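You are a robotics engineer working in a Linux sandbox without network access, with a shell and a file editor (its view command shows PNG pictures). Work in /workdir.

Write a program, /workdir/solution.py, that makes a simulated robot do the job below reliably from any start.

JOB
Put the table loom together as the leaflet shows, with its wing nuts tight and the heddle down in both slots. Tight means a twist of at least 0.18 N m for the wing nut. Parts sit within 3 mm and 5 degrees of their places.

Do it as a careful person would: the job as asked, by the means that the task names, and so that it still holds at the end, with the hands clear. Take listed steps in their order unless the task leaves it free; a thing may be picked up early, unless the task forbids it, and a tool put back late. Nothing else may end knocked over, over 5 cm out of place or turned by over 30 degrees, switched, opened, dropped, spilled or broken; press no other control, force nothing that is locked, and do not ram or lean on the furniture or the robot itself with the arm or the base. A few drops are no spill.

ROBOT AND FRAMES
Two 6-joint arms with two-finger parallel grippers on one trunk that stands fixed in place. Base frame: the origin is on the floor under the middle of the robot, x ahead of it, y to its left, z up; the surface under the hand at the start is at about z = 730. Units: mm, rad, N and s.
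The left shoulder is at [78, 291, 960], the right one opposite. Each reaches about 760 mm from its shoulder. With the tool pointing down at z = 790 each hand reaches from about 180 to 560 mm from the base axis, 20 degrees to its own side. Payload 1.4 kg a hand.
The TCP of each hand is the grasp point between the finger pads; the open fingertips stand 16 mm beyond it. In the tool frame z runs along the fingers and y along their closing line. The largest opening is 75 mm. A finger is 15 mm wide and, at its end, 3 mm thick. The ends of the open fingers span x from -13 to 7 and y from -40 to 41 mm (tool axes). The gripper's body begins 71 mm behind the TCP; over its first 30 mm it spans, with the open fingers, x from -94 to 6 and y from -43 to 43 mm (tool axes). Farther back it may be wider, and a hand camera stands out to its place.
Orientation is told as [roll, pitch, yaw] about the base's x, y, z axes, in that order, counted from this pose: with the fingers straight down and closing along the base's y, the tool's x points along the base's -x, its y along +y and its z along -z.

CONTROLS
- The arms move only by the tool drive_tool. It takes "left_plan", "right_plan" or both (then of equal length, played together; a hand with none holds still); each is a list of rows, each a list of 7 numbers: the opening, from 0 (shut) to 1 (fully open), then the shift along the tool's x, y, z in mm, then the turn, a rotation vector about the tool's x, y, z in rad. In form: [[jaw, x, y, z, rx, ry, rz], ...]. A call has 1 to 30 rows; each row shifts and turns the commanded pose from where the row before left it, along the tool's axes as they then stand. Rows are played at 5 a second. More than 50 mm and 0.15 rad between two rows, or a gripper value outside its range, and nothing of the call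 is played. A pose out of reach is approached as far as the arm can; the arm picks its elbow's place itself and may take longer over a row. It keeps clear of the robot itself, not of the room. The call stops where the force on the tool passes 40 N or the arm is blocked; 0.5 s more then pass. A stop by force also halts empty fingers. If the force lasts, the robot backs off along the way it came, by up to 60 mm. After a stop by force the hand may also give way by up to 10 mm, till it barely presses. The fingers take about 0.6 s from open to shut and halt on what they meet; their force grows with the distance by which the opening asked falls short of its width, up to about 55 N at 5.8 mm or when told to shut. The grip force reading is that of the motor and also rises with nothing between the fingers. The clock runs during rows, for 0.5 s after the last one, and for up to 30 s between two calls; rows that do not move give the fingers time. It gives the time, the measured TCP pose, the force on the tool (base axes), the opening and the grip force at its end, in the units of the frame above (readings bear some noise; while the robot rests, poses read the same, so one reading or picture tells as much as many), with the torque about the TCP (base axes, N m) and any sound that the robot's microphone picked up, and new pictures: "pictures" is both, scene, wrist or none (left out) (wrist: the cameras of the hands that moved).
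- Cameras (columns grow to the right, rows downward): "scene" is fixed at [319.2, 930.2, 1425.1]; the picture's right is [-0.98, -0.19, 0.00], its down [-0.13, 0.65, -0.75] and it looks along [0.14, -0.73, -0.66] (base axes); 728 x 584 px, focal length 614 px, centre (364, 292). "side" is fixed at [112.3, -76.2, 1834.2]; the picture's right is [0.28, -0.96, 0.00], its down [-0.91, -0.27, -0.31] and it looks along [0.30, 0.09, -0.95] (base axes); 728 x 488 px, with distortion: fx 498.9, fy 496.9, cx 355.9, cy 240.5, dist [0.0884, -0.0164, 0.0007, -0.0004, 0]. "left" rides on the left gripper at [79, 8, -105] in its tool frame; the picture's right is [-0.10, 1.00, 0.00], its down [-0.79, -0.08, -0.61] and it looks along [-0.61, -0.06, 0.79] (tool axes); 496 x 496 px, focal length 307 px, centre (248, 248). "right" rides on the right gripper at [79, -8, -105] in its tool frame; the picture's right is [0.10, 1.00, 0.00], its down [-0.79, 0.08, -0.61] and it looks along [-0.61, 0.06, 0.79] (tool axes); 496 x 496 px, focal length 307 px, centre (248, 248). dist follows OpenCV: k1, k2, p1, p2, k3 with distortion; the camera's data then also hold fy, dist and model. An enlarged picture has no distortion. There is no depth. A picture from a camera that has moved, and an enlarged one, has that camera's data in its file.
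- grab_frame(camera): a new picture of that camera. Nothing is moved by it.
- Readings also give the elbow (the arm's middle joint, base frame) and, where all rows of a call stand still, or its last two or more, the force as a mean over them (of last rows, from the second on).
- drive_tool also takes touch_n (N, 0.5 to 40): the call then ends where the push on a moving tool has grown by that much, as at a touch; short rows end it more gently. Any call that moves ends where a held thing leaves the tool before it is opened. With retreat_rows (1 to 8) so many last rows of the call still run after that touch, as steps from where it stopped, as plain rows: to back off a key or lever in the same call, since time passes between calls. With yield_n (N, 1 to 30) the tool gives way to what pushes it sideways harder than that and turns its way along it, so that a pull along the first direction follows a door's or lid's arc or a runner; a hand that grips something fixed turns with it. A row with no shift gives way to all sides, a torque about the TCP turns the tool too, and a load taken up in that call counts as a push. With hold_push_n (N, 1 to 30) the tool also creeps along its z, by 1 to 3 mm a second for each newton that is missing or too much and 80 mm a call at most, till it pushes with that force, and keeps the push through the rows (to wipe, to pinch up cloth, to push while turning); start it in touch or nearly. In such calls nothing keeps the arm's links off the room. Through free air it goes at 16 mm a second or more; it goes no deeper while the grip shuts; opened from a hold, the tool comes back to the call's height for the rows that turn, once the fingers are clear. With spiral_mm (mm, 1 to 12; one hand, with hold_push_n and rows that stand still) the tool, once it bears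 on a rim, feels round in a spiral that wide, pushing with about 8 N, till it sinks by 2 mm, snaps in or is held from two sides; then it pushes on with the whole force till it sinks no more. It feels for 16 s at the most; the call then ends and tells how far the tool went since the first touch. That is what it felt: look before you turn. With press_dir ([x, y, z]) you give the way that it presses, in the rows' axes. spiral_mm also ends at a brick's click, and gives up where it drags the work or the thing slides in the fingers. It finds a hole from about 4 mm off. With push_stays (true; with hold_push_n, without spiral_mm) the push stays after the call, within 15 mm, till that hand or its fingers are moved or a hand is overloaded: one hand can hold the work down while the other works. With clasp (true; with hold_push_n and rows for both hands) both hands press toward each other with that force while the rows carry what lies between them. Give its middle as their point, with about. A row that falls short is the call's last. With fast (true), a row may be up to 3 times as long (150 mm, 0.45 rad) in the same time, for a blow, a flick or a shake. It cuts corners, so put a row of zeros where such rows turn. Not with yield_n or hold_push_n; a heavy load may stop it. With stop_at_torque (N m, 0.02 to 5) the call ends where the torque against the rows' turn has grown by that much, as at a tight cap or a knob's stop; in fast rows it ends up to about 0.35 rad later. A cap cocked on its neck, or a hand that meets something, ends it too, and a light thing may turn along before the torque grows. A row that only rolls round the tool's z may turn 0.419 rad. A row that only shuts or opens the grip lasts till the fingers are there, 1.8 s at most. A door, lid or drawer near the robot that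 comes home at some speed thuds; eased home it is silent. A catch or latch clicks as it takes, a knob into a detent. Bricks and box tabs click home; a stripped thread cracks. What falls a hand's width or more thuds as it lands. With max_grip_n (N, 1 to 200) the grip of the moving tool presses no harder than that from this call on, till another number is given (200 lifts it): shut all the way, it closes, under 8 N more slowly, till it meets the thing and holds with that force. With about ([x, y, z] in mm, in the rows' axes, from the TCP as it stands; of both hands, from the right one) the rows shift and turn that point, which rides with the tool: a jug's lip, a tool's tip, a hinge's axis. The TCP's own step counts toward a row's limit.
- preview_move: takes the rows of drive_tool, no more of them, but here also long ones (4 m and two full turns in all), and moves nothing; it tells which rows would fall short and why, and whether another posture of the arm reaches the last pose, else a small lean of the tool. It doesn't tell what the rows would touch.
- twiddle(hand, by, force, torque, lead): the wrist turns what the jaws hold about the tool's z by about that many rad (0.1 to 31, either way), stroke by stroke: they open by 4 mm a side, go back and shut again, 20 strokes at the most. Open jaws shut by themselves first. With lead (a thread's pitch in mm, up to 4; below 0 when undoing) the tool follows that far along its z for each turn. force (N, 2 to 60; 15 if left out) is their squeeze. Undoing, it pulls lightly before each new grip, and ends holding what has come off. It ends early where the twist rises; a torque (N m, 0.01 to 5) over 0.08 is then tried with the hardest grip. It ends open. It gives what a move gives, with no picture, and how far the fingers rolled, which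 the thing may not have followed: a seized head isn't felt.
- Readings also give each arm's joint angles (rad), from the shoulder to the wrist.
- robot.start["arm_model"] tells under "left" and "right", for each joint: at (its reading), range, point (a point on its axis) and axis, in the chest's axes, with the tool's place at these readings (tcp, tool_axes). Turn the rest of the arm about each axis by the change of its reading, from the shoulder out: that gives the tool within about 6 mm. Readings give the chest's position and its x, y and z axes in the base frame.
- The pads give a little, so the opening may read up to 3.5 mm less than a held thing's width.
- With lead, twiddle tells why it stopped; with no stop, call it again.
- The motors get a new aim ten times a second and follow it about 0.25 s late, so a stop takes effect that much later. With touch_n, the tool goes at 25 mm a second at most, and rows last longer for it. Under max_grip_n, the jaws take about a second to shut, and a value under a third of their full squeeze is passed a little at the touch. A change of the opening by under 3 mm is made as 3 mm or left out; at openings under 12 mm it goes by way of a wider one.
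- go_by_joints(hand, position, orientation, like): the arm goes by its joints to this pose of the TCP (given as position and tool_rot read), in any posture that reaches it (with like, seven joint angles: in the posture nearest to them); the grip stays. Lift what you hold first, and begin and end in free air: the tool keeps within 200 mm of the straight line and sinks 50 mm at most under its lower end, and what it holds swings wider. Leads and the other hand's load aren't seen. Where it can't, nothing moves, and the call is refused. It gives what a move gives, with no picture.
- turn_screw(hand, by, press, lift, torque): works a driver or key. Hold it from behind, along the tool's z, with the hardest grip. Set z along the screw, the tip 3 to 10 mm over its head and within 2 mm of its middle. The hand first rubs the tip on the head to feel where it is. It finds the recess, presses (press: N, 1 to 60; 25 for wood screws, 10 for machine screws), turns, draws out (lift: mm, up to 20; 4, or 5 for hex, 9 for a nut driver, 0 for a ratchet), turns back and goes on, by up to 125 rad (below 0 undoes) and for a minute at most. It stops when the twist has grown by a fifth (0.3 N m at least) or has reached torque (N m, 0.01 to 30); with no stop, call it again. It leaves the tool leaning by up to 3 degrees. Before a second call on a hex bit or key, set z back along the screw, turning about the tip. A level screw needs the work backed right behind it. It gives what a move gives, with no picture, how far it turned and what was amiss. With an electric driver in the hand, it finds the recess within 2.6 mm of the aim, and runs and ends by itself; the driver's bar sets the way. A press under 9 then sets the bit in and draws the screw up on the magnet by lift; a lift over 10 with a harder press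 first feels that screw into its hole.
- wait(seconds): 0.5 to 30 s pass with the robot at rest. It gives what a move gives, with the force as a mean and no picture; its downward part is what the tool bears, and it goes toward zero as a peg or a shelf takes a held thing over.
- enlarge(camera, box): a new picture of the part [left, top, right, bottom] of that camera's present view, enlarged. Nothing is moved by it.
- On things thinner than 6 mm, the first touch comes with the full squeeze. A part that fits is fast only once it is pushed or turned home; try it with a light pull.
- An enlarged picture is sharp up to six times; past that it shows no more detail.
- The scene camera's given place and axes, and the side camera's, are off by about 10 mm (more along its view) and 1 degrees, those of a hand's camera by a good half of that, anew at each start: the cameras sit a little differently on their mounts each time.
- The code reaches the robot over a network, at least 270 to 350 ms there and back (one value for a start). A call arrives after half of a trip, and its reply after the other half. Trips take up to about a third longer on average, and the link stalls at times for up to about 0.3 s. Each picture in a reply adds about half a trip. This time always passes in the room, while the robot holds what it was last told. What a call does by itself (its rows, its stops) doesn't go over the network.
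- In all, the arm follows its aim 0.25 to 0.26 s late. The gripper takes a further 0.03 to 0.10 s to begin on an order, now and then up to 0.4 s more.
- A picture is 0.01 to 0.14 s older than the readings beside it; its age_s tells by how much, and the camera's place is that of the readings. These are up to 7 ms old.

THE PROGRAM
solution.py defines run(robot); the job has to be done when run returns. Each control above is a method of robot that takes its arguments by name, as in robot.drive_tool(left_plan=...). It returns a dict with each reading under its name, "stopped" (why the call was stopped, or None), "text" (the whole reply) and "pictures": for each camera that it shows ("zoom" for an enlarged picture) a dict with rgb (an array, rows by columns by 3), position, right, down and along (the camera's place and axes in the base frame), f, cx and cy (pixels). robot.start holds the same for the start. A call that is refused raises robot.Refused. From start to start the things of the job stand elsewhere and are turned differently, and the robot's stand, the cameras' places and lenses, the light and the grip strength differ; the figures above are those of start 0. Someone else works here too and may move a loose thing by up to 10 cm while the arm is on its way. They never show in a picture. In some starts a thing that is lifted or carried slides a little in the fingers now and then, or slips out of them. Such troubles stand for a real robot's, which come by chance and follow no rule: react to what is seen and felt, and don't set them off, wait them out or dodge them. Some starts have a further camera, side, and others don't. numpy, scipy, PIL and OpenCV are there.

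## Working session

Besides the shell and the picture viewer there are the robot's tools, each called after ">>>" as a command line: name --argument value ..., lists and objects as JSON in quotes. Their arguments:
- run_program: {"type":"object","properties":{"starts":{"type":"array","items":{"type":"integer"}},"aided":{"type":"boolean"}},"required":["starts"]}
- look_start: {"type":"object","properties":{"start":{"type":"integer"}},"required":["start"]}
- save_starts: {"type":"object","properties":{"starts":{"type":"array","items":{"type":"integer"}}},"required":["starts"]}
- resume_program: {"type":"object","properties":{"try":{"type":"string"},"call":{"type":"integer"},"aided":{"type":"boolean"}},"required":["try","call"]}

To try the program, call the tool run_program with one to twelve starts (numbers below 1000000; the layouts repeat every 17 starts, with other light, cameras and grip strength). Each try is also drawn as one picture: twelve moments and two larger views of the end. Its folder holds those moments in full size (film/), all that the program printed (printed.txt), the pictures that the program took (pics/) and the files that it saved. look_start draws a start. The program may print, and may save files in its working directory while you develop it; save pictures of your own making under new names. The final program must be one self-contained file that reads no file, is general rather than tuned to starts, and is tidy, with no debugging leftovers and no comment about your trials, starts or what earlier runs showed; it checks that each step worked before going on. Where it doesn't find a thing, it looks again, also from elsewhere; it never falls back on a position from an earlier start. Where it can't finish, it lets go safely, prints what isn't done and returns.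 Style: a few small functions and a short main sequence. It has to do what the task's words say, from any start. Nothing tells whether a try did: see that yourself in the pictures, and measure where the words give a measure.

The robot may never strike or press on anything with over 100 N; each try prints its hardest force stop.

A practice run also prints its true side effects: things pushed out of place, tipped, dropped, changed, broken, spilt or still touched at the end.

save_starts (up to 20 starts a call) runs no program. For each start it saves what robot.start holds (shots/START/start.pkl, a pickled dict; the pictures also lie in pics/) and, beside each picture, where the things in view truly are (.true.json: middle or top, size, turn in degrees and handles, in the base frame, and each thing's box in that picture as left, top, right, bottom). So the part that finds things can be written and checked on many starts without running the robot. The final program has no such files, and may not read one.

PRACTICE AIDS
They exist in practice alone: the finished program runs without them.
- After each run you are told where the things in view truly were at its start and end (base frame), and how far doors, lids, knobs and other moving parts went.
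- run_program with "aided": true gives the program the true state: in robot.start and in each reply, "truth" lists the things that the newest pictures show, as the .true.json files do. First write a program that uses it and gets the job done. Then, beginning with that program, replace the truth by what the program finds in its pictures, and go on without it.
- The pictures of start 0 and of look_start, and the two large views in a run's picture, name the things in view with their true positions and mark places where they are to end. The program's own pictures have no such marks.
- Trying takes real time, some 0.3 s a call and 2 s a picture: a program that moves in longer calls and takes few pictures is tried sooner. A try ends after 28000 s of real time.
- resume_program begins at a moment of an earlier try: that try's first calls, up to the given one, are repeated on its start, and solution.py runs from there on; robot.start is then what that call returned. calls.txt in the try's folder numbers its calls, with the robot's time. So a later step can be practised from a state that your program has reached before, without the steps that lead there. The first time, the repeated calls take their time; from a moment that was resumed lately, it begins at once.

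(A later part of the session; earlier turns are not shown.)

```bash
cd /workdir; ls -R runs/002_start0; cat runs/002_start0/calls.txt
```

```text
runs/002_start0:
calls.txt
film
film.png
pics
printed.txt
solution.py

runs/002_start0/film:
00_0s.png
01_0s.png
02_0s.png
03_5s.png
04_5s.png
05_5s.png
06_5s.png
07_5s.png
08_5s.png
09_9s.png
10_9s.png
11_9s.png

runs/002_start0/pics:
000_left.json
000_left.png
000_right.json
000_right.png
000_scene.json
000_scene.png
000_side.json
000_side.png
001_zoom.json
001_zoom.png
002_zoom.json
002_zoom.png
003_zoom.json
003_zoom.png
004_zoom.json
004_zoom.png
005_zoom.json
005_zoom.png
006_zoom.json
006_zoom.png
007_zoom.json
007_zoom.png
008_zoom.json
008_zoom.png
009_zoom.json
009_zoom.png
010_zoom.json
010_zoom.png
012_zoom.json
012_zoom.png
013_zoom.json
013_zoom.png
014_zoom.json
014_zoom.png
015_zoom.json
015_zoom.png
016_zoom.json
016_zoom.png
1 0.2 s enlarge
2 0.8 s enlarge
3 1.3 s enlarge
4 1.9 s enlarge
5 2.5 s enlarge
6 3.1 s enlarge
7 3.7 s enlarge
8 4.4 s enlarge
9 4.9 s enlarge
10 5.5 s enlarge
11 6.0 s enlarge
12 6.6 s enlarge
13 7.1 s enlarge
14 7.6 s enlarge
15 8.2 s enlarge
```

View /workdir/runs/002_start0/film.png

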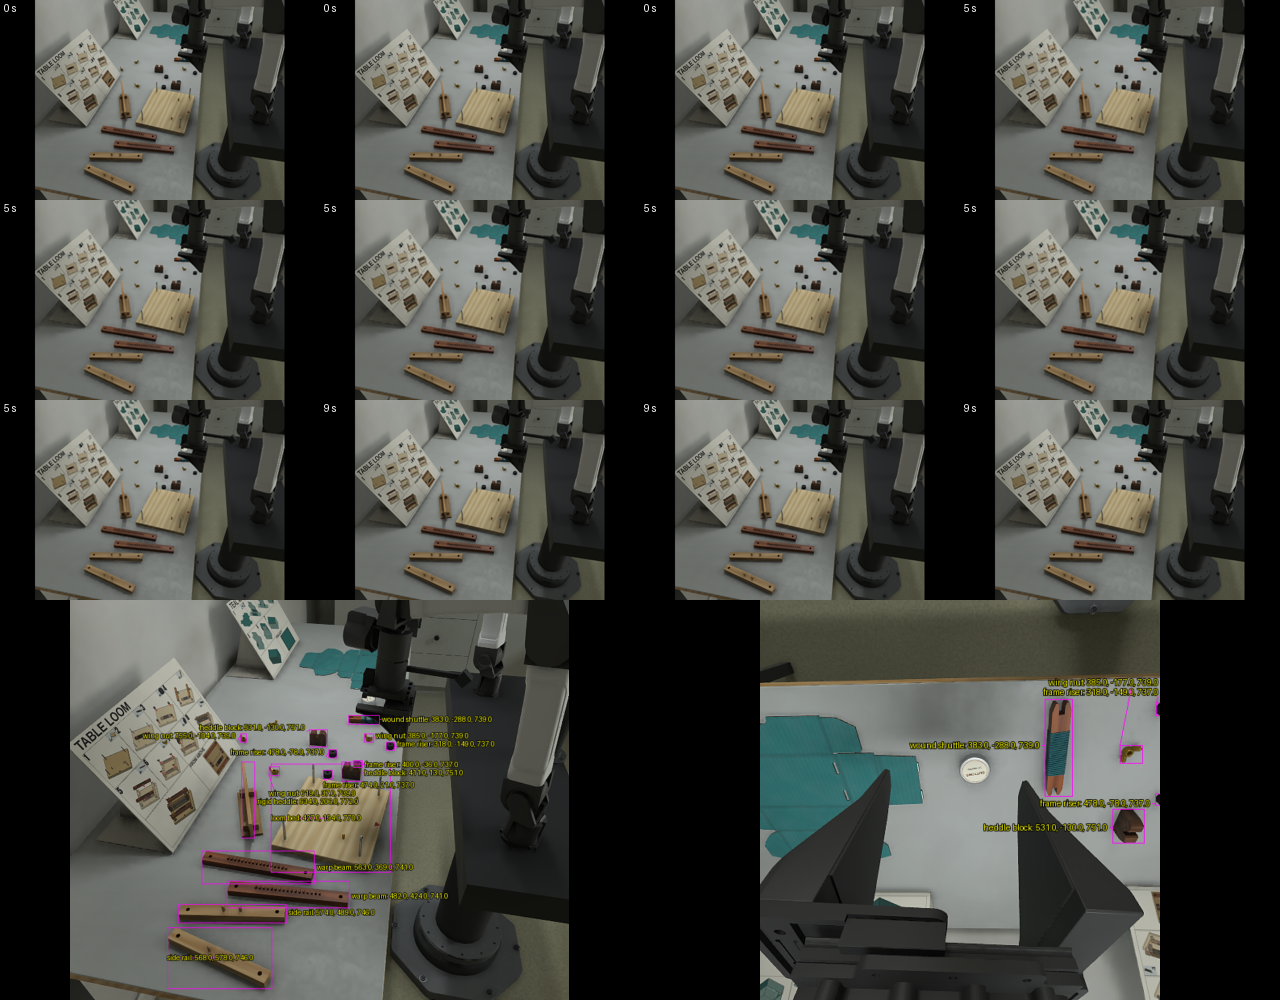

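View /workdir/runs/002_start0/pics/002_zoom.png

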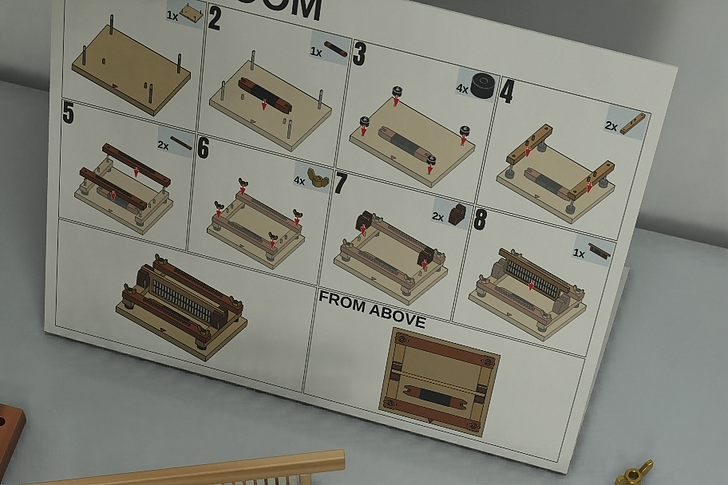

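View /workdir/runs/002_start0/pics/001_zoom.png

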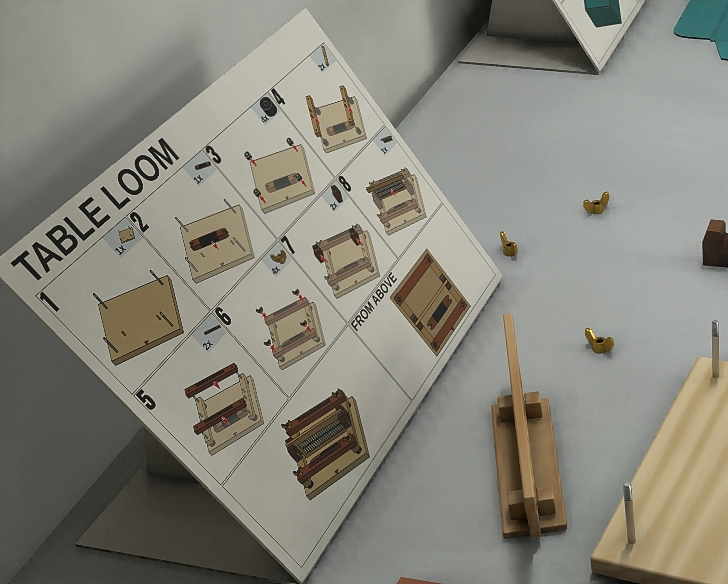

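```bash
cd /workdir; mkdir -p tmp; cat > mont.py <<'EOF'
import sys
from PIL import Image
def mont(files,out,cols=2,scale=1.0):
    ims=[Image.open(f).convert('RGB') if isinstance(f,str) else Image.fromarray(f) for f in files]
    ims=[i.resize((int(i.width*scale),int(i.height*scale)),Image.LANCZOS) if scale!=1 else i for i in ims]
    w=max(i.width for i in ims);h=max(i.height for i in ims)
    rows=(len(ims)+cols-1)//cols
    M=Image.new('RGB',(w*cols,h*rows))
    for k,i in enumerate(ims): M.paste(i,((k%cols)*w,(k//cols)*h))
    M.save(out)
if __name__=='__main__':
    mont(sys.argv[4:],sys.argv[1],int(sys.argv[2]),float(sys.argv[3]))
EOF
P=runs/002_start0/pics; python3 mont.py tmp/a.png 2 1 $P/008_zoom.png $P/009_zoom.png $P/010_zoom.png $P/012_zoom.png;  python3 mont.py tmp/b.png 2 1 $P/013_zoom.png $P/014_zoom.png $P/015_zoom.png $P/016_zoom.png
```

```text
(no output)
```

View /workdir/tmp/a.png

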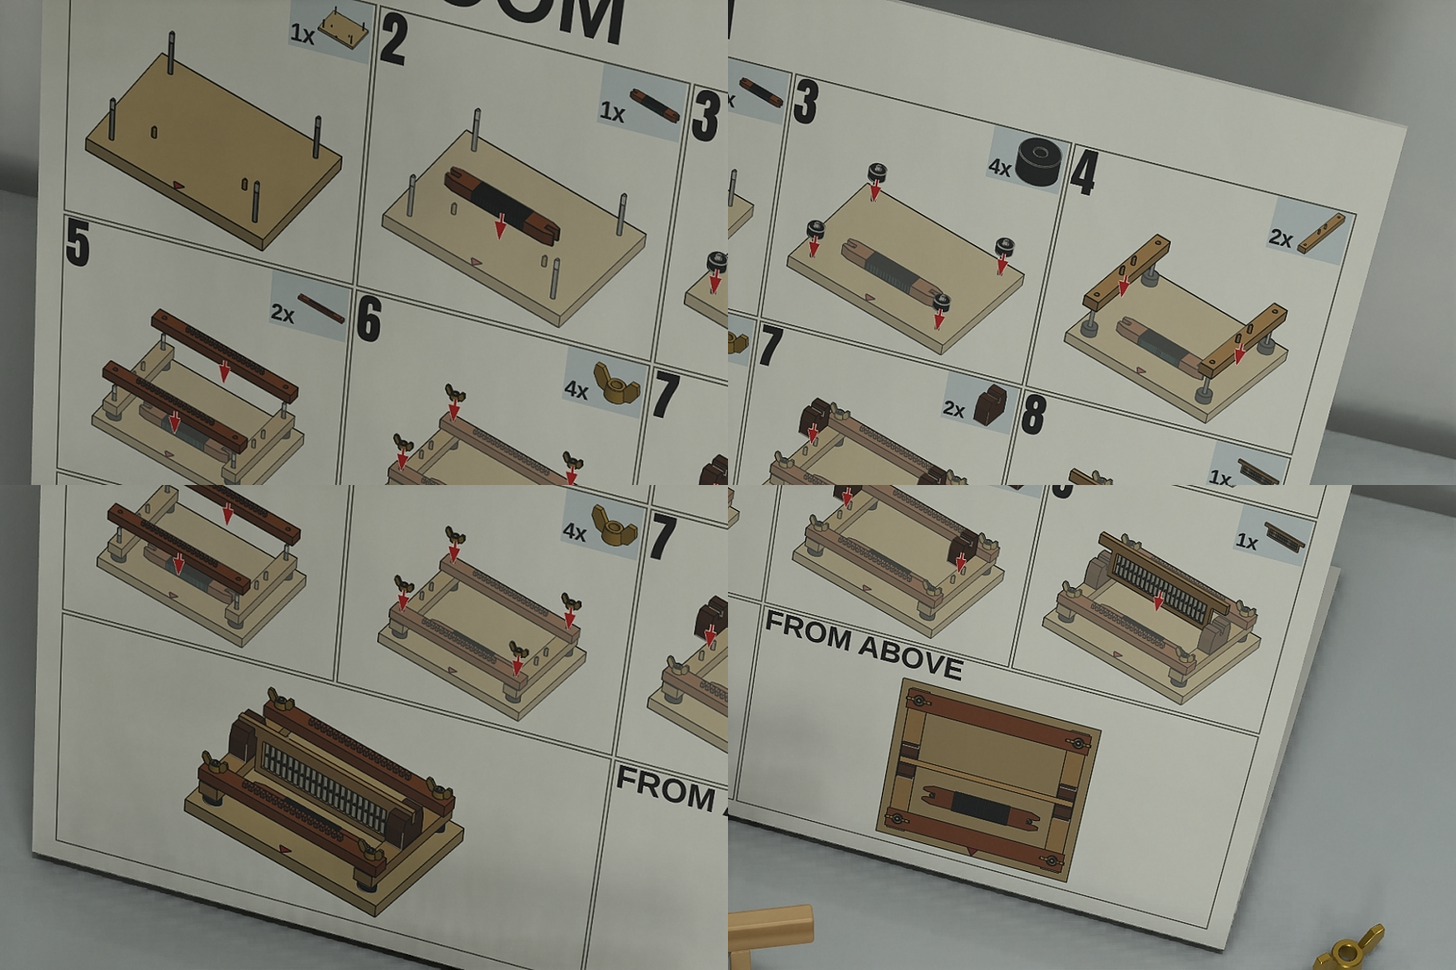

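View /workdir/tmp/b.png

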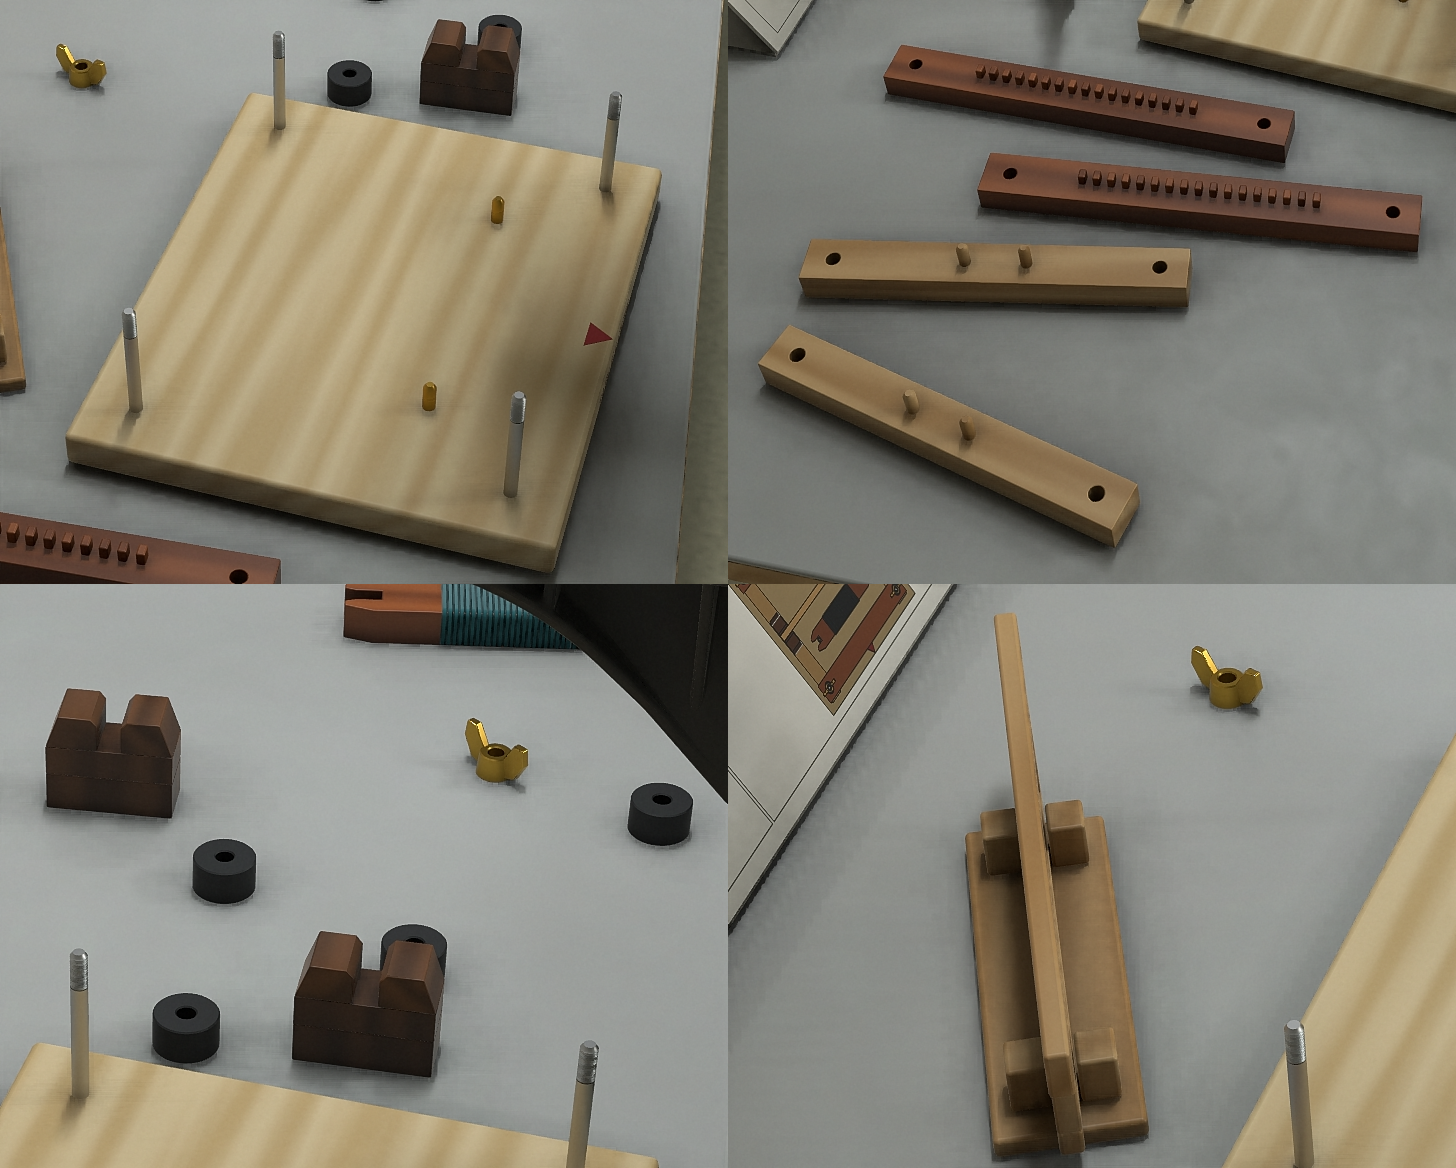

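```bash
cd /workdir; python3 mont.py tmp/a.png 3 0.8 $(for s in 1 2 3 4 5 6 7 8 9; do echo shots/$s/pics/000_scene.png; done); python3 mont.py tmp/b.png 3 0.8 $(for s in 10 11 12 13 14 15 16 0; do echo shots/$s/pics/000_scene.png; done); for s in $(seq 0 16); do cat shots/$s/pics/000_scene.json; echo; done; for s in $(seq 0 16); do cat shots/$s/pics/000_side.json | cut -c1-60; done
```

```text
{"position": [319.2, 930.2, 1425.1], "right": [-0.9814, -0.1921, 0.0], "down": [-0.1276, 0.652, -0.7474], "along": [0.1436, -0.7335, -0.6644], "f": 613.6, "cx": 364.0, "cy": 292.0, "age_s": 0.048}
{"position": [680.2, 642.4, 1573.1], "right": [-0.8671, 0.4982, 0.0], "down": [0.3801, 0.6614, -0.6466], "along": [-0.3221, -0.5606, -0.7628], "f": 642.2, "cx": 364.0, "cy": 292.0, "age_s": 0.056}
{"position": [188.4, -602.0, 1416.5], "right": [0.9574, -0.2886, 0.0], "down": [-0.2112, -0.7004, -0.6818], "along": [0.1968, 0.6528, -0.7316], "f": 760.5, "cx": 364.0, "cy": 292.0, "age_s": 0.027}
{"position": [169.2, 886.0, 1474.9], "right": [-0.928, -0.3725, 0.0], "down": [-0.2474, 0.6163, -0.7477], "along": [0.2785, -0.6938, -0.6641], "f": 620.6, "cx": 364.0, "cy": 292.0, "age_s": 0.117}
{"position": [689.3, -366.3, 1725.8], "right": [0.8844, 0.4668, 0.0], "down": [0.4081, -0.7732, -0.4854], "along": [-0.2266, 0.4292, -0.8743], "f": 581.9, "cx": 364.0, "cy": 292.0, "age_s": 0.061}
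{"position": [633.1, 710.5, 1558.9], "right": [-0.9466, 0.3225, 0.0], "down": [0.2435, 0.7147, -0.6556], "along": [-0.2115, -0.6206, -0.7551], "f": 686.3, "cx": 364.0, "cy": 292.0, "age_s": 0.108}
{"position": [243.8, -567.7, 1659.7], "right": [0.9108, -0.4128, 0.0], "down": [-0.3485, -0.7689, -0.536], "along": [0.2213, 0.4882, -0.8442], "f": 700.1, "cx": 364.0, "cy": 292.0, "age_s": 0.079}
{"position": [212.2, 652.9, 1647.8], "right": [-0.9338, -0.3577, 0.0], "down": [-0.2954, 0.7712, -0.564], "along": [0.2017, -0.5267, -0.8258], "f": 512.4, "cx": 364.0, "cy": 292.0, "age_s": 0.048}
{"position": [748.5, -705.5, 1910.0], "right": [0.8422, 0.5391, 0.0], "down": [0.4414, -0.6895, -0.5743], "along": [-0.3096, 0.4836, -0.8187], "f": 802.3, "cx": 364.0, "cy": 292.0, "age_s": 0.038}
{"position": [794.6, 807.2, 1394.3], "right": [-0.8904, 0.4552, 0.0], "down": [0.2786, 0.545, -0.7908], "along": [-0.3599, -0.7041, -0.6121], "f": 621.3, "cx": 364.0, "cy": 292.0, "age_s": 0.032}
{"position": [618.1, 808.5, 1380.6], "right": [-0.9552, 0.296, 0.0], "down": [0.1894, 0.6113, -0.7684], "along": [-0.2275, -0.734, -0.6399], "f": 662.2, "cx": 364.0, "cy": 292.0, "age_s": 0.07}
{"position": [294.3, -773.6, 1374.4], "right": [0.9695, -0.2449, 0.0], "down": [-0.1643, -0.6503, -0.7417], "along": [0.1817, 0.7191, -0.6707], "f": 681.8, "cx": 364.0, "cy": 292.0, "age_s": 0.065}
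{"position": [104.3, -422.9, 1704.0], "right": [0.76, -0.6499, 0.0], "down": [-0.5713, -0.6681, -0.4767], "along": [0.3098, 0.3623, -0.8791], "f": 583.8, "cx": 364.0, "cy": 292.0, "age_s": 0.016}
{"position": [875.7, -666.3, 1955.5], "right": [0.8795, 0.4758, 0.0], "down": [0.4005, -0.7404, -0.5399], "along": [-0.2569, 0.4748, -0.8418], "f": 802.3, "cx": 364.0, "cy": 292.0, "age_s": 0.107}
{"position": [-180.5, 540.4, 1956.4], "right": [-0.6051, -0.7961, 0.0], "down": [-0.6442, 0.4896, -0.5876], "along": [0.4678, -0.3556, -0.8091], "f": 802.3, "cx": 364.0, "cy": 292.0, "age_s": 0.077}
{"position": [718.3, 596.4, 1571.9], "right": [-0.7862, 0.618, 0.0], "down": [0.4753, 0.6046, -0.6391], "along": [-0.395, -0.5025, -0.7691], "f": 633.4, "cx": 364.0, "cy": 292.0, "age_s": 0.071}
{"position": [19.5, -746.9, 1420.9], "right": [0.9089, -0.417, 0.0], "down": [-0.2685, -0.5854, -0.765], "along": [0.319, 0.6953, -0.644], "f": 675.1, "cx": 364.0, "cy": 292.0, "age_s": 0.096}
{"position": [112.3, -76.2, 1834.2], "right": [0.2817, -0.95
{"position": [11.0, 76.5, 2163.0], "right": [-0.0034, -1.0, 
{"position": [144.7, 194.3, 1831.0], "right": [-0.378, -0.92
{"position": [691.7, -26.1, 1847.7], "right": [0.1422, 0.989
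{"position": [159.6, 77.8, 1891.5], "right": [-0.1254, -0.99
{"position": [194.2, -112.5, 1840.2], "right": [0.4756, -0.8
{"position": [150.8, 57.3, 2198.4], "right": [-0.0939, -0.99
{"position": [637.2, -268.1, 2152.6], "right": [0.6984, 0.71
{"position": [30.3, 287.2, 2166.1], "right": [-0.5133, -0.85
{"position": [158.5, 113.4, 1860.3], "right": [-0.4298, -0.9
{"position": [254.0, 222.2, 1830.7], "right": [-0.5918, -0.8
{"position": [258.2, 237.9, 1799.7], "right": [-0.8594, -0.5
{"position": [285.9, 143.2, 1892.9], "right": [-0.6504, -0.7
{"position": [169.4, 68.7, 1828.8], "right": [-0.3811, -0.92
{"position": [575.1, -281.4, 2194.6], "right": [0.7392, 0.67
{"position": [195.1, 177.0, 1839.8], "right": [-0.8326, -0.5
{"position": [14.1, 296.6, 2158.8], "right": [-0.5904, -0.80
```

View /workdir/tmp/a.png

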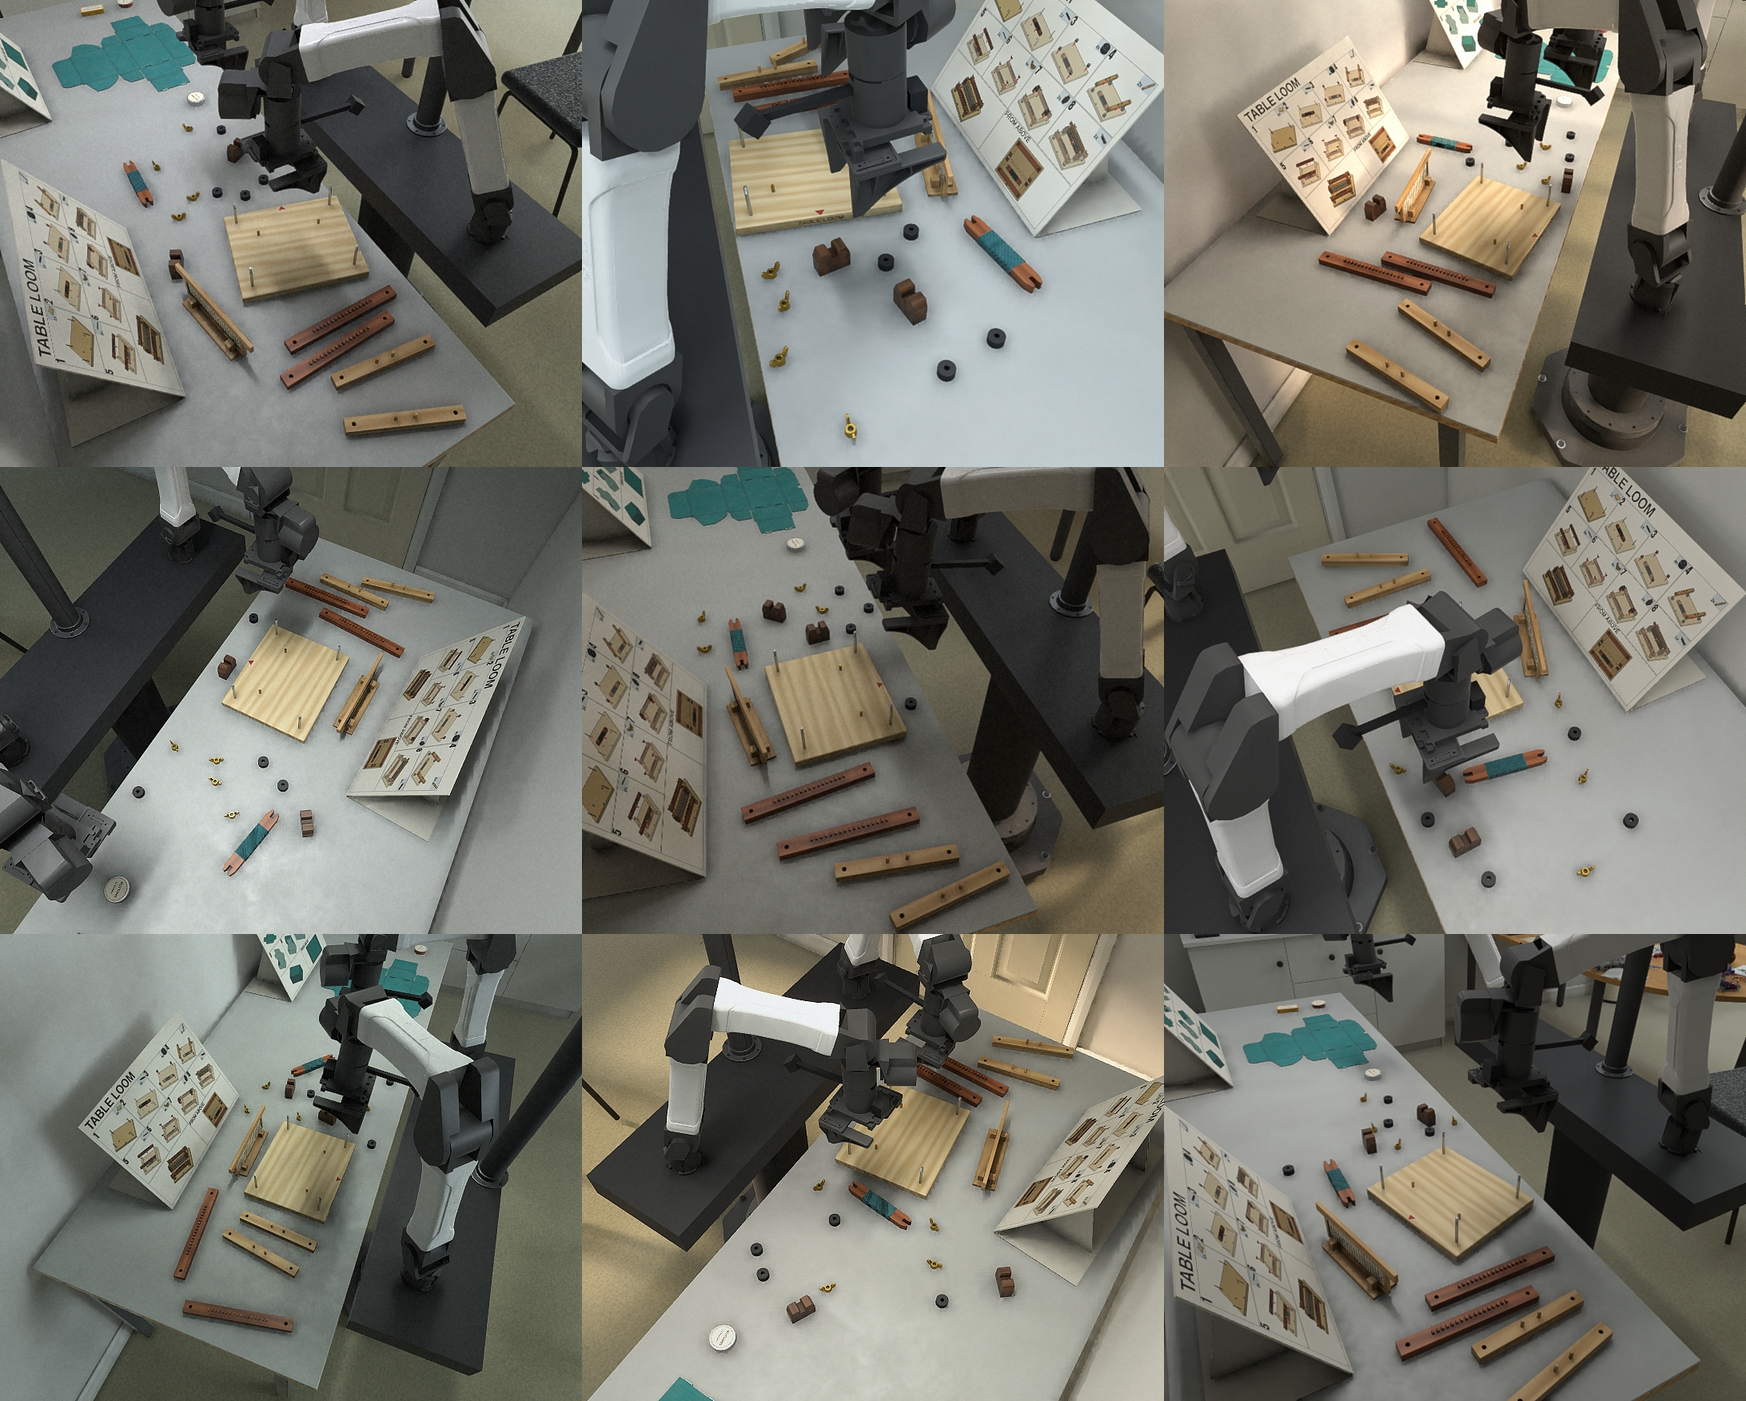

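View /workdir/tmp/b.png

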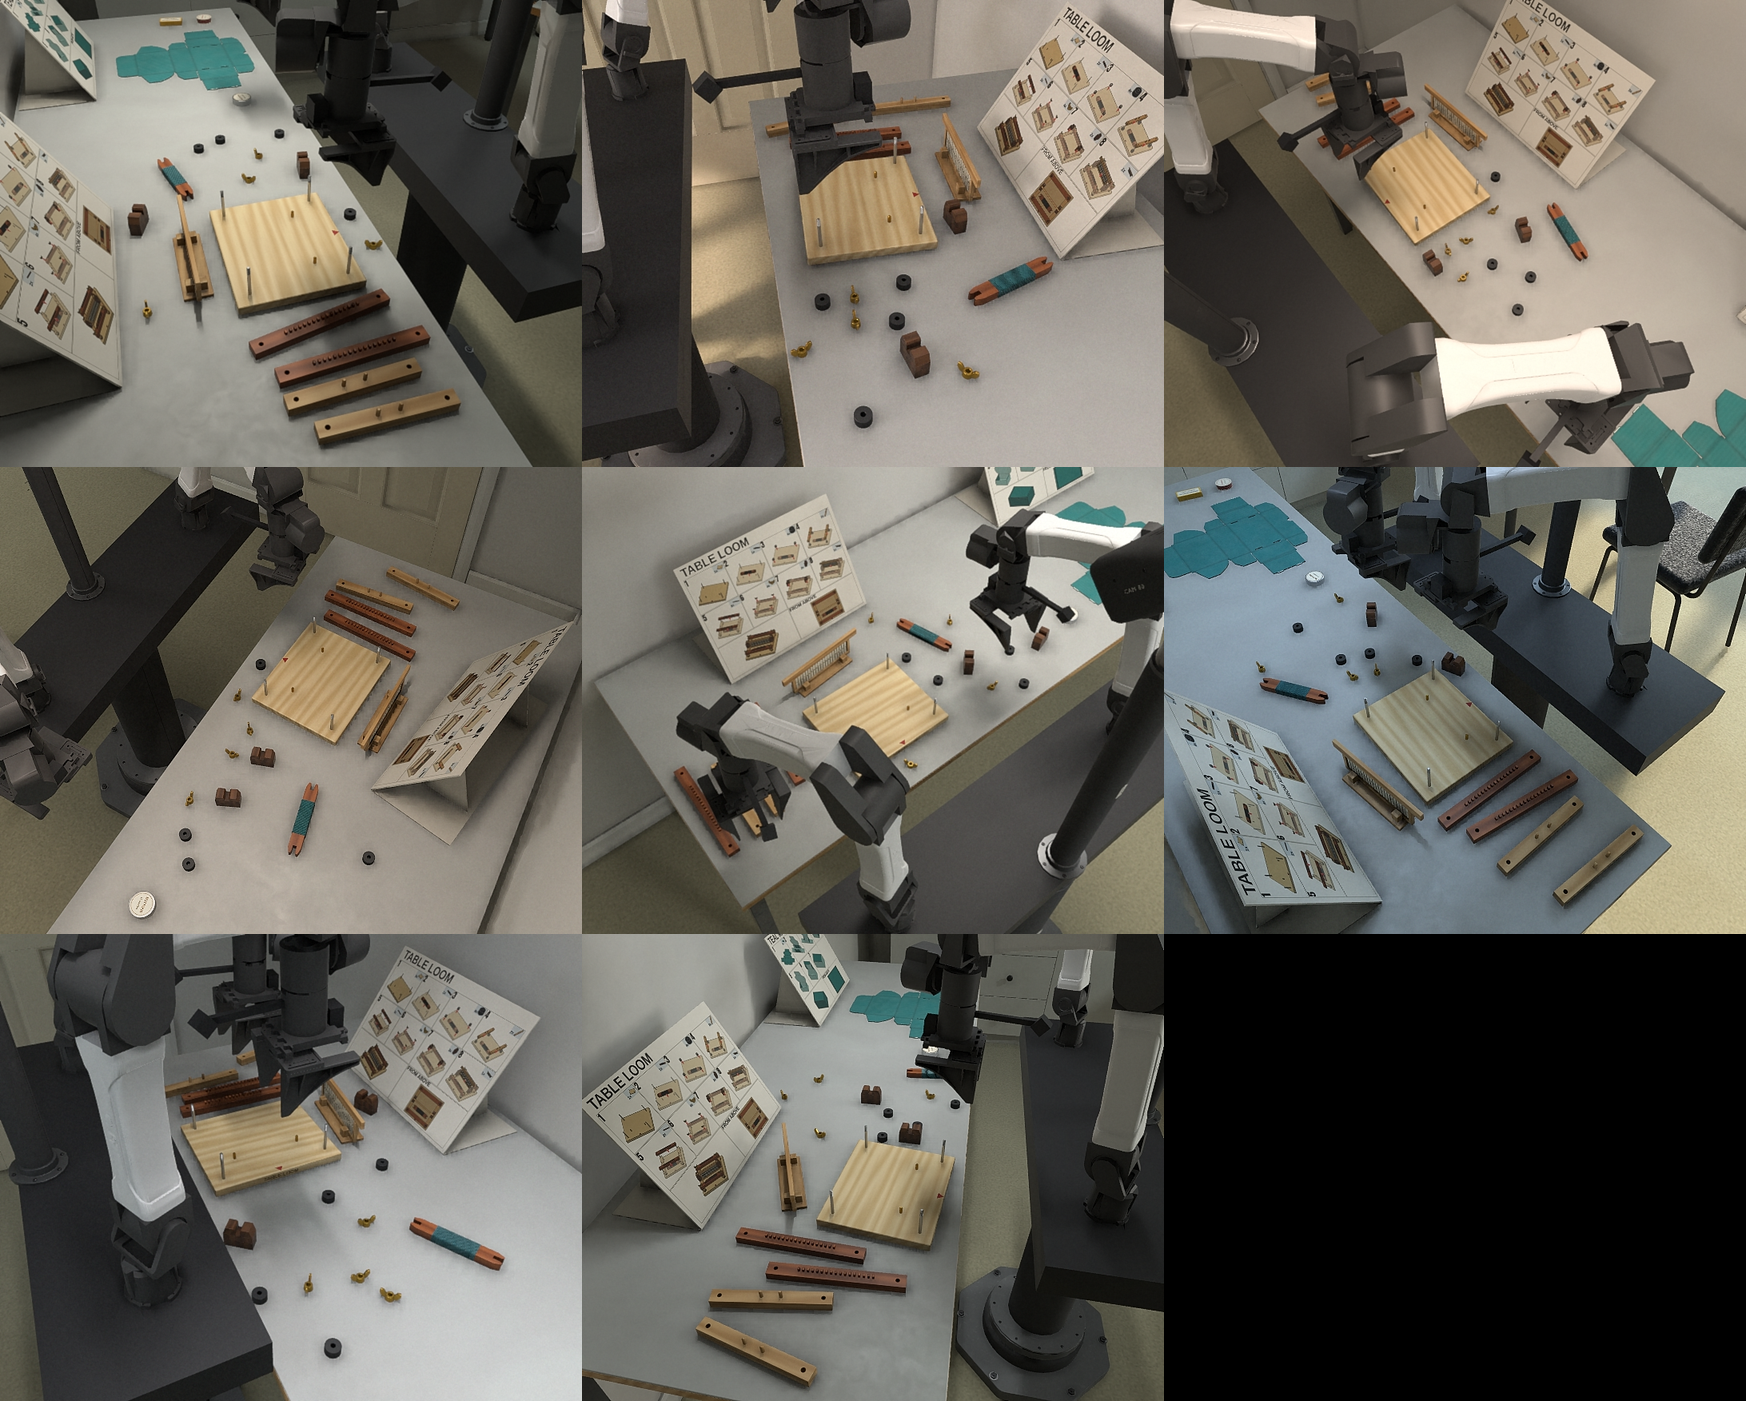

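```bash
cd /workdir; python3 - <<'EOF'
import pickle,json,numpy as np
np.set_printoptions(precision=1,suppress=True,linewidth=200)
for s in range(17):
    d=pickle.load(open(f'shots/{s}/start.pkl','rb'))
    t=json.load(open(f'shots/{s}/pics/000_side.true.json'))['things']
    bed=[x for x in t if x['name']=='loom bed'][0]
    a=np.radians(bed['yaw']);R=np.array([[np.cos(a),-np.sin(a)],[np.sin(a),np.cos(a)]])
    bolts=[np.array(bed['centre'][:2])+R@np.array([sx*105,sy*85]) for sx in(-1,1) for sy in(-1,1)]
    L=np.array(d['arm_model']['left']['point'][0][:2]);Rr=np.array(d['arm_model']['right']['point'][0][:2])
    print(s,d['chest position'],L,Rr,d['left_position'],d['right_position'],'L',np.array([np.linalg.norm(b-L) for b in bolts]),'R',np.array([np.linalg.norm(b-Rr) for b in bolts]), d['pictures']['left']['f'],d['pictures']['right']['f'], list(d['pictures']))
EOF
```

```text
0 [0.1, -0.0, 959.9] [ 60. 300.] [  60. -300.] [292.6, 162.8, 984.6] [282.5, -432.7, 988.5] L [293.5 462.6 338.1 492.1] R [674.5 749.3 482.2 582.3] 306.8 306.8 ['scene', 'right', 'left', 'side']
1 [0.1, 0.0, 959.9] [ 60. 300.] [  60. -300.] [322.6, 80.6, 953.6] [308.0, -241.7, 993.1] L [323.2 234.7 493.8 441. ] R [352.  520.3 440.3 583.6] 306.8 306.8 ['scene', 'right', 'left', 'side']
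2 [0.1, 0.1, 959.9] [ 60. 300.] [  60. -300.] [351.7, 183.3, 952.5] [319.3, -99.3, 951.7] L [252.  168.1 421.6 377.5] R [424.8 590.3 522.3 663.9] 306.8 306.8 ['scene', 'right', 'left', 'side']
3 [-0.1, 0.1, 960.2] [ 60. 300.] [  60. -300.] [316.2, 103.0, 965.5] [257.8, -92.5, 1015.0] L [274.3 442.9 371.4 508.8] R [576.2 648.9 381.8 484.6] 306.8 306.8 ['scene', 'right', 'left', 'side']
4 [-0.1, -0.2, 960.0] [ 60. 300.] [  60. -300.] [312.7, 242.5, 964.1] [302.5, -390.1, 959.9] L [287.4 456.3 379.1 519. ] R [632.4 727.5 457.3 581.7] 306.8 306.8 ['scene', 'right', 'left', 'side']
5 [0.1, -0.0, 960.0] [ 60. 300.] [  60. -300.] [318.5, 93.6, 964.6] [309.0, -124.0, 965.0] L [375.7 527.  519.7 637.7] R [515.1 636.8 377.3 531.5] 306.8 306.8 ['scene', 'right', 'left', 'side']
6 [0.0, -0.2, 960.0] [ 60. 300.] [  60. -300.] [284.4, 433.0, 1009.7] [326.6, -220.4, 964.5] L [370.3 526.2 504.8 628.2] R [541.9 661.1 399.3 550.3] 306.8 306.8 ['scene', 'right', 'left', 'side']
7 [0.1, -0.0, 960.1] [ 60. 300.] [  60. -300.] [264.1, 77.1, 1011.9] [297.7, -149.7, 1025.1] L [273.9 434.2 408.9 529.8] R [536.  627.5 357.3 483.8] 306.8 306.8 ['scene', 'right', 'left', 'side']
8 [-0.2, 0.0, 960.0] [ 60. 300.] [  60. -300.] [315.0, 111.2, 966.0] [313.2, -118.3, 964.3] L [233.4 376.  406.7 502.3] R [499.9 601.4 332.7 471.7] 306.8 306.8 ['scene', 'right', 'left', 'side']
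9 [0.2, -0.0, 960.1] [ 60. 300.] [  60. -300.] [339.8, 201.2, 951.9] [335.7, -512.2, 953.1] L [568.1 463.6 445.2 300.7] R [611.2 450.3 699.1 563.9] 306.8 306.8 ['scene', 'right', 'left', 'side']
10 [0.1, -0.1, 959.8] [ 60. 300.] [  60. -300.] [321.4, 222.3, 963.3] [282.6, -431.7, 961.2] L [283.8 450.5 392.5 525.8] R [597.1 692.  421.9 548.1] 306.8 306.8 ['scene', 'right', 'left', 'side']
11 [0.0, -0.1, 960.1] [ 60. 300.] [  60. -300.] [357.4, 477.3, 952.1] [336.6, -205.2, 979.5] L [634.3 513.1 528.5 374.5] R [504.4 355.  618.8 504.6] 306.8 306.8 ['scene', 'right', 'left', 'side']
12 [-0.1, 0.0, 959.9] [ 60. 300.] [  60. -300.] [308.3, 123.6, 964.7] [271.0, -456.9, 962.2] L [340.9 509.8 424.2 568.9] R [625.9 722.  451.9 577.6] 306.8 306.8 ['scene', 'right', 'left', 'side']
13 [0.1, -0.1, 960.0] [ 60. 300.] [  60. -300.] [354.9, 166.4, 953.0] [261.1, -463.1, 1004.2] L [393.2 561.3 477.9 623.5] R [637.  745.3 477.3 614.5] 306.8 306.8 ['scene', 'right', 'left', 'side']
14 [-0.1, -0.0, 959.9] [ 60. 300.] [  60. -300.] [296.0, 408.0, 963.3] [317.9, -235.7, 964.5] L [366.8 523.4 500.  624. ] R [539.  655.7 392.5 541.7] 306.8 306.8 ['scene', 'right', 'left', 'side']
15 [-0.0, -0.0, 960.0] [ 60. 300.] [  60. -300.] [257.8, 86.5, 1000.9] [298.4, -146.1, 965.8] L [248.7 409.  387.9 505.8] R [542.8 632.5 362.3 486.5] 306.8 306.8 ['scene', 'right', 'left', 'side']
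16 [-0.0, -0.0, 960.0] [ 60. 300.] [  60. -300.] [313.4, 113.4, 952.6] [279.1, -181.7, 1015.3] L [373.  237.  507.  417.2] R [328.8 478.7 480.  592.9] 306.8 306.8 ['scene', 'right', 'left', 'side']
```

>>> save_starts --starts '[17,18,19,30,34,47,1000,1001]'

```text
shots/17: start.pkl, pics/000_scene.true.json, pics/000_right.true.json, pics/000_left.true.json, pics/000_side.true.json
shots/18: start.pkl, pics/000_scene.true.json, pics/000_right.true.json, pics/000_left.true.json, pics/000_side.true.json
shots/19: start.pkl, pics/000_scene.true.json, pics/000_right.true.json, pics/000_left.true.json, pics/000_side.true.json
shots/30: start.pkl, pics/000_scene.true.json, pics/000_right.true.json, pics/000_left.true.json, pics/000_side.true.json
shots/34: start.pkl, pics/000_scene.true.json, pics/000_right.true.json, pics/000_left.true.json, pics/000_side.true.json
shots/47: start.pkl, pics/000_scene.true.json, pics/000_right.true.json, pics/000_left.true.json, pics/000_side.true.json
shots/1000: start.pkl, pics/000_scene.true.json, pics/000_right.true.json, pics/000_left.true.json, pics/000_side.true.json
shots/1001: start.pkl, pics/000_scene.true.json, pics/000_right.true.json, pics/000_left.true.json, pics/000_side.true.json
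```

```bash
cd /workdir; python3 - <<'EOF'
import pickle,json,numpy as np
np.set_printoptions(precision=1,suppress=True,linewidth=200)
for s in [0,17,34,1,18,2,19,13,30,47,14,1000,15,1001]:
    d=pickle.load(open(f'shots/{s}/start.pkl','rb'))
    t=json.load(open(f'shots/{s}/pics/000_scene.true.json'))['things']
    bed=[x for x in t if x['name']=='loom bed'][0]
    print(s,bed['centre'],bed['yaw'],t[1]['centre'],d['left_position'],d['right_position'],d['pictures']['scene']['position'],d['pictures']['scene']['f'], list(d['pictures']), [k for k in d['pictures']['scene']][7:])
EOF
cat > solution.py <<'EOF'
import time, numpy as np
from scipy.spatial.transform import Rotation as Ro
np.set_printoptions(precision=2,suppress=True,linewidth=200)
R0=np.diag([-1.,1,-1])
def pose(r,h):
    return np.array(r[h+'_position']), Ro.from_euler('xyz',r[h+'_tool_rot']).as_matrix()@R0
def show(tag,r,h):
    print(tag,r['clock'],r[h+'_position'],r[h+'_tool_rot'],r[h+'_force'],r[h+'_wrist_torque'],r[h+'_finger_gap'],r[h+'_joint angles'],r['stopped'],round(time.time()-T0,1))
def run(robot):
    global T0
    T0=time.time()
    h='left'
    show('start',robot.start,h)
    def d(rows,**k):
        r=robot.drive_tool(**{h+'_plan':rows},**k); show(str(rows[0])+'x%d'%len(rows),r,h); return r
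    r=d([[1,0,0,0,0,0,0]]*2); print(r['text']); print(r.keys())
    r=d([[1,-25,0,0,0,0,0]]*4)
    r=d([[1,0,0,0,0,0,0]]*2)
    r=d([[1,0,0,25,0,0,0]]*4)
    r=d([[1,0,0,0,0,0,0]]*2,pictures='wrist')
    for ax in (1,2,3):
        for sg in (1,-1):
            for i in range(8):
                row=[1,0,0,0,0,0,0]; row[ax]=sg*1.0
                r=d([row])
    for sg in (1,-1):
        for i in range(6):
            r=d([[1,0,0,0,0,0,sg*0.004]])
    r=d([[0.32,0,0,0,0,0,0]]*3,pictures='wrist')
    r=d([[0.0,0,0,0,0,0,0]]*3,pictures='wrist')
    r=robot.enlarge(camera=h,box=[148,110,348,310]); print(r['text'],{k:v for k,v in r['pictures']['zoom'].items() if k!='rgb'},round(time.time()-T0,1))
    r=robot.grab_frame(camera='scene'); print(r['text'],round(time.time()-T0,1))
    r=robot.preview_move(left_plan=[[1,-300,0,0,0,0,0]]); print(r['text'], r.keys())
    r=robot.wait(seconds=20); show('wait',r,h)
    r=d([[1,0,0,0,0,0,0.1],[1,0,0,0,0,0,-0.1]]*15)
EOF
```

```text
0 [427.0, 194.0, 770.0] -96.0 [474.0, 21.0, 737.0] [292.6, 162.8, 984.6] [282.5, -432.7, 988.5] [ 319.2  930.2 1425.1] 613.6 ['scene', 'right', 'left', 'side'] ['age_s', 'rgb']
17 [427.0, 194.0, 770.0] -96.0 [474.0, 21.0, 737.0] [238.8, 489.2, 962.9] [317.2, -100.2, 964.7] [ 282.7  787.8 1640.5] 599.3 ['scene', 'right', 'left', 'side'] ['age_s', 'rgb']
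34 [427.0, 194.0, 770.0] -96.0 [474.0, 21.0, 737.0] [350.5, 183.9, 964.4] [323.2, -86.0, 964.2] [ 607.3  937.6 1477.4] 633.9 ['scene', 'right', 'left', 'side'] ['age_s', 'rgb']
1 [339.0, 69.0, 770.0] -16.0 [411.0, -158.0, 737.0] [322.6, 80.6, 953.6] [308.0, -241.7, 993.1] [ 680.2  642.4 1573.1] 642.2 ['scene', 'right', 'left', 'side'] ['age_s', 'rgb']
18 [339.0, 69.0, 770.0] -16.0 [411.0, -158.0, 737.0] [268.8, 42.8, 953.8] [333.4, -205.4, 952.4] [ 671.6  596.6 1615.5] 635.7 ['scene', 'right', 'left', 'side'] ['age_s', 'rgb']
2 [322.0, 173.0, 770.0] -5.0 [383.0, -45.0, 737.0] [351.7, 183.3, 952.5] [319.3, -99.3, 951.7] [ 188.4 -602.  1416.5] 760.5 ['scene', 'right', 'left', 'side'] ['age_s', 'rgb']
19 [322.0, 173.0, 770.0] -5.0 [383.0, -45.0, 737.0] [345.4, 195.8, 952.4] [321.8, -90.7, 951.8] [ 714.9 -323.1 1614.6] 636.2 ['scene', 'right', 'left', 'side'] ['age_s', 'rgb']
13 [522.0, 100.0, 770.0] -93.0 [492.0, -408.0, 737.0] [354.9, 166.4, 953.0] [261.1, -463.1, 1004.2] [ 875.7 -666.3 1955.5] 802.3 ['scene', 'right', 'left', 'side'] ['age_s', 'rgb']
30 [522.0, 100.0, 770.0] -93.0 [492.0, -408.0, 737.0] [327.2, 521.9, 952.7] [297.9, -149.7, 979.3] [ 102.5 1038.4 2242.3] 802.3 ['scene', 'right', 'left', 'side'] ['age_s', 'rgb']
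47 [522.0, 100.0, 770.0] -93.0 [492.0, -408.0, 737.0] [299.6, 144.9, 976.0] [260.3, -463.1, 983.9] [ 419.9  853.5 1390.9] 607.9 ['scene', 'right', 'left', 'side'] ['age_s', 'rgb']
14 [470.0, 25.0, 770.0] -90.0 [561.0, -145.0, 737.0] [296.0, 408.0, 963.3] [317.9, -235.7, 964.5] [-180.5  540.4 1956.4] 802.3 ['scene', 'right', 'left', 'side'] ['age_s', 'rgb']
1000 [470.0, 25.0, 770.0] -90.0 [561.0, -145.0, 737.0] [298.2, 407.6, 986.6] [293.0, -265.6, 964.2] [ 272.6 -569.3 1684.8] 574.8 ['scene', 'right', 'left', 'side'] ['age_s', 'rgb']
15 [370.0, 89.0, 770.0] -90.0 [273.0, -96.0, 737.0] [257.8, 86.5, 1000.9] [298.4, -146.1, 965.8] [ 718.3  596.4 1571.9] 633.4 ['scene', 'right', 'left', 'side'] ['age_s', 'rgb']
1001 [370.0, 89.0, 770.0] -90.0 [273.0, -96.0, 737.0] [267.5, 60.3, 964.8] [296.9, -149.8, 965.5] [ 614.4  590.7 1628.3] 563.6 ['scene', 'right', 'left', 'side'] ['age_s', 'rgb']
```

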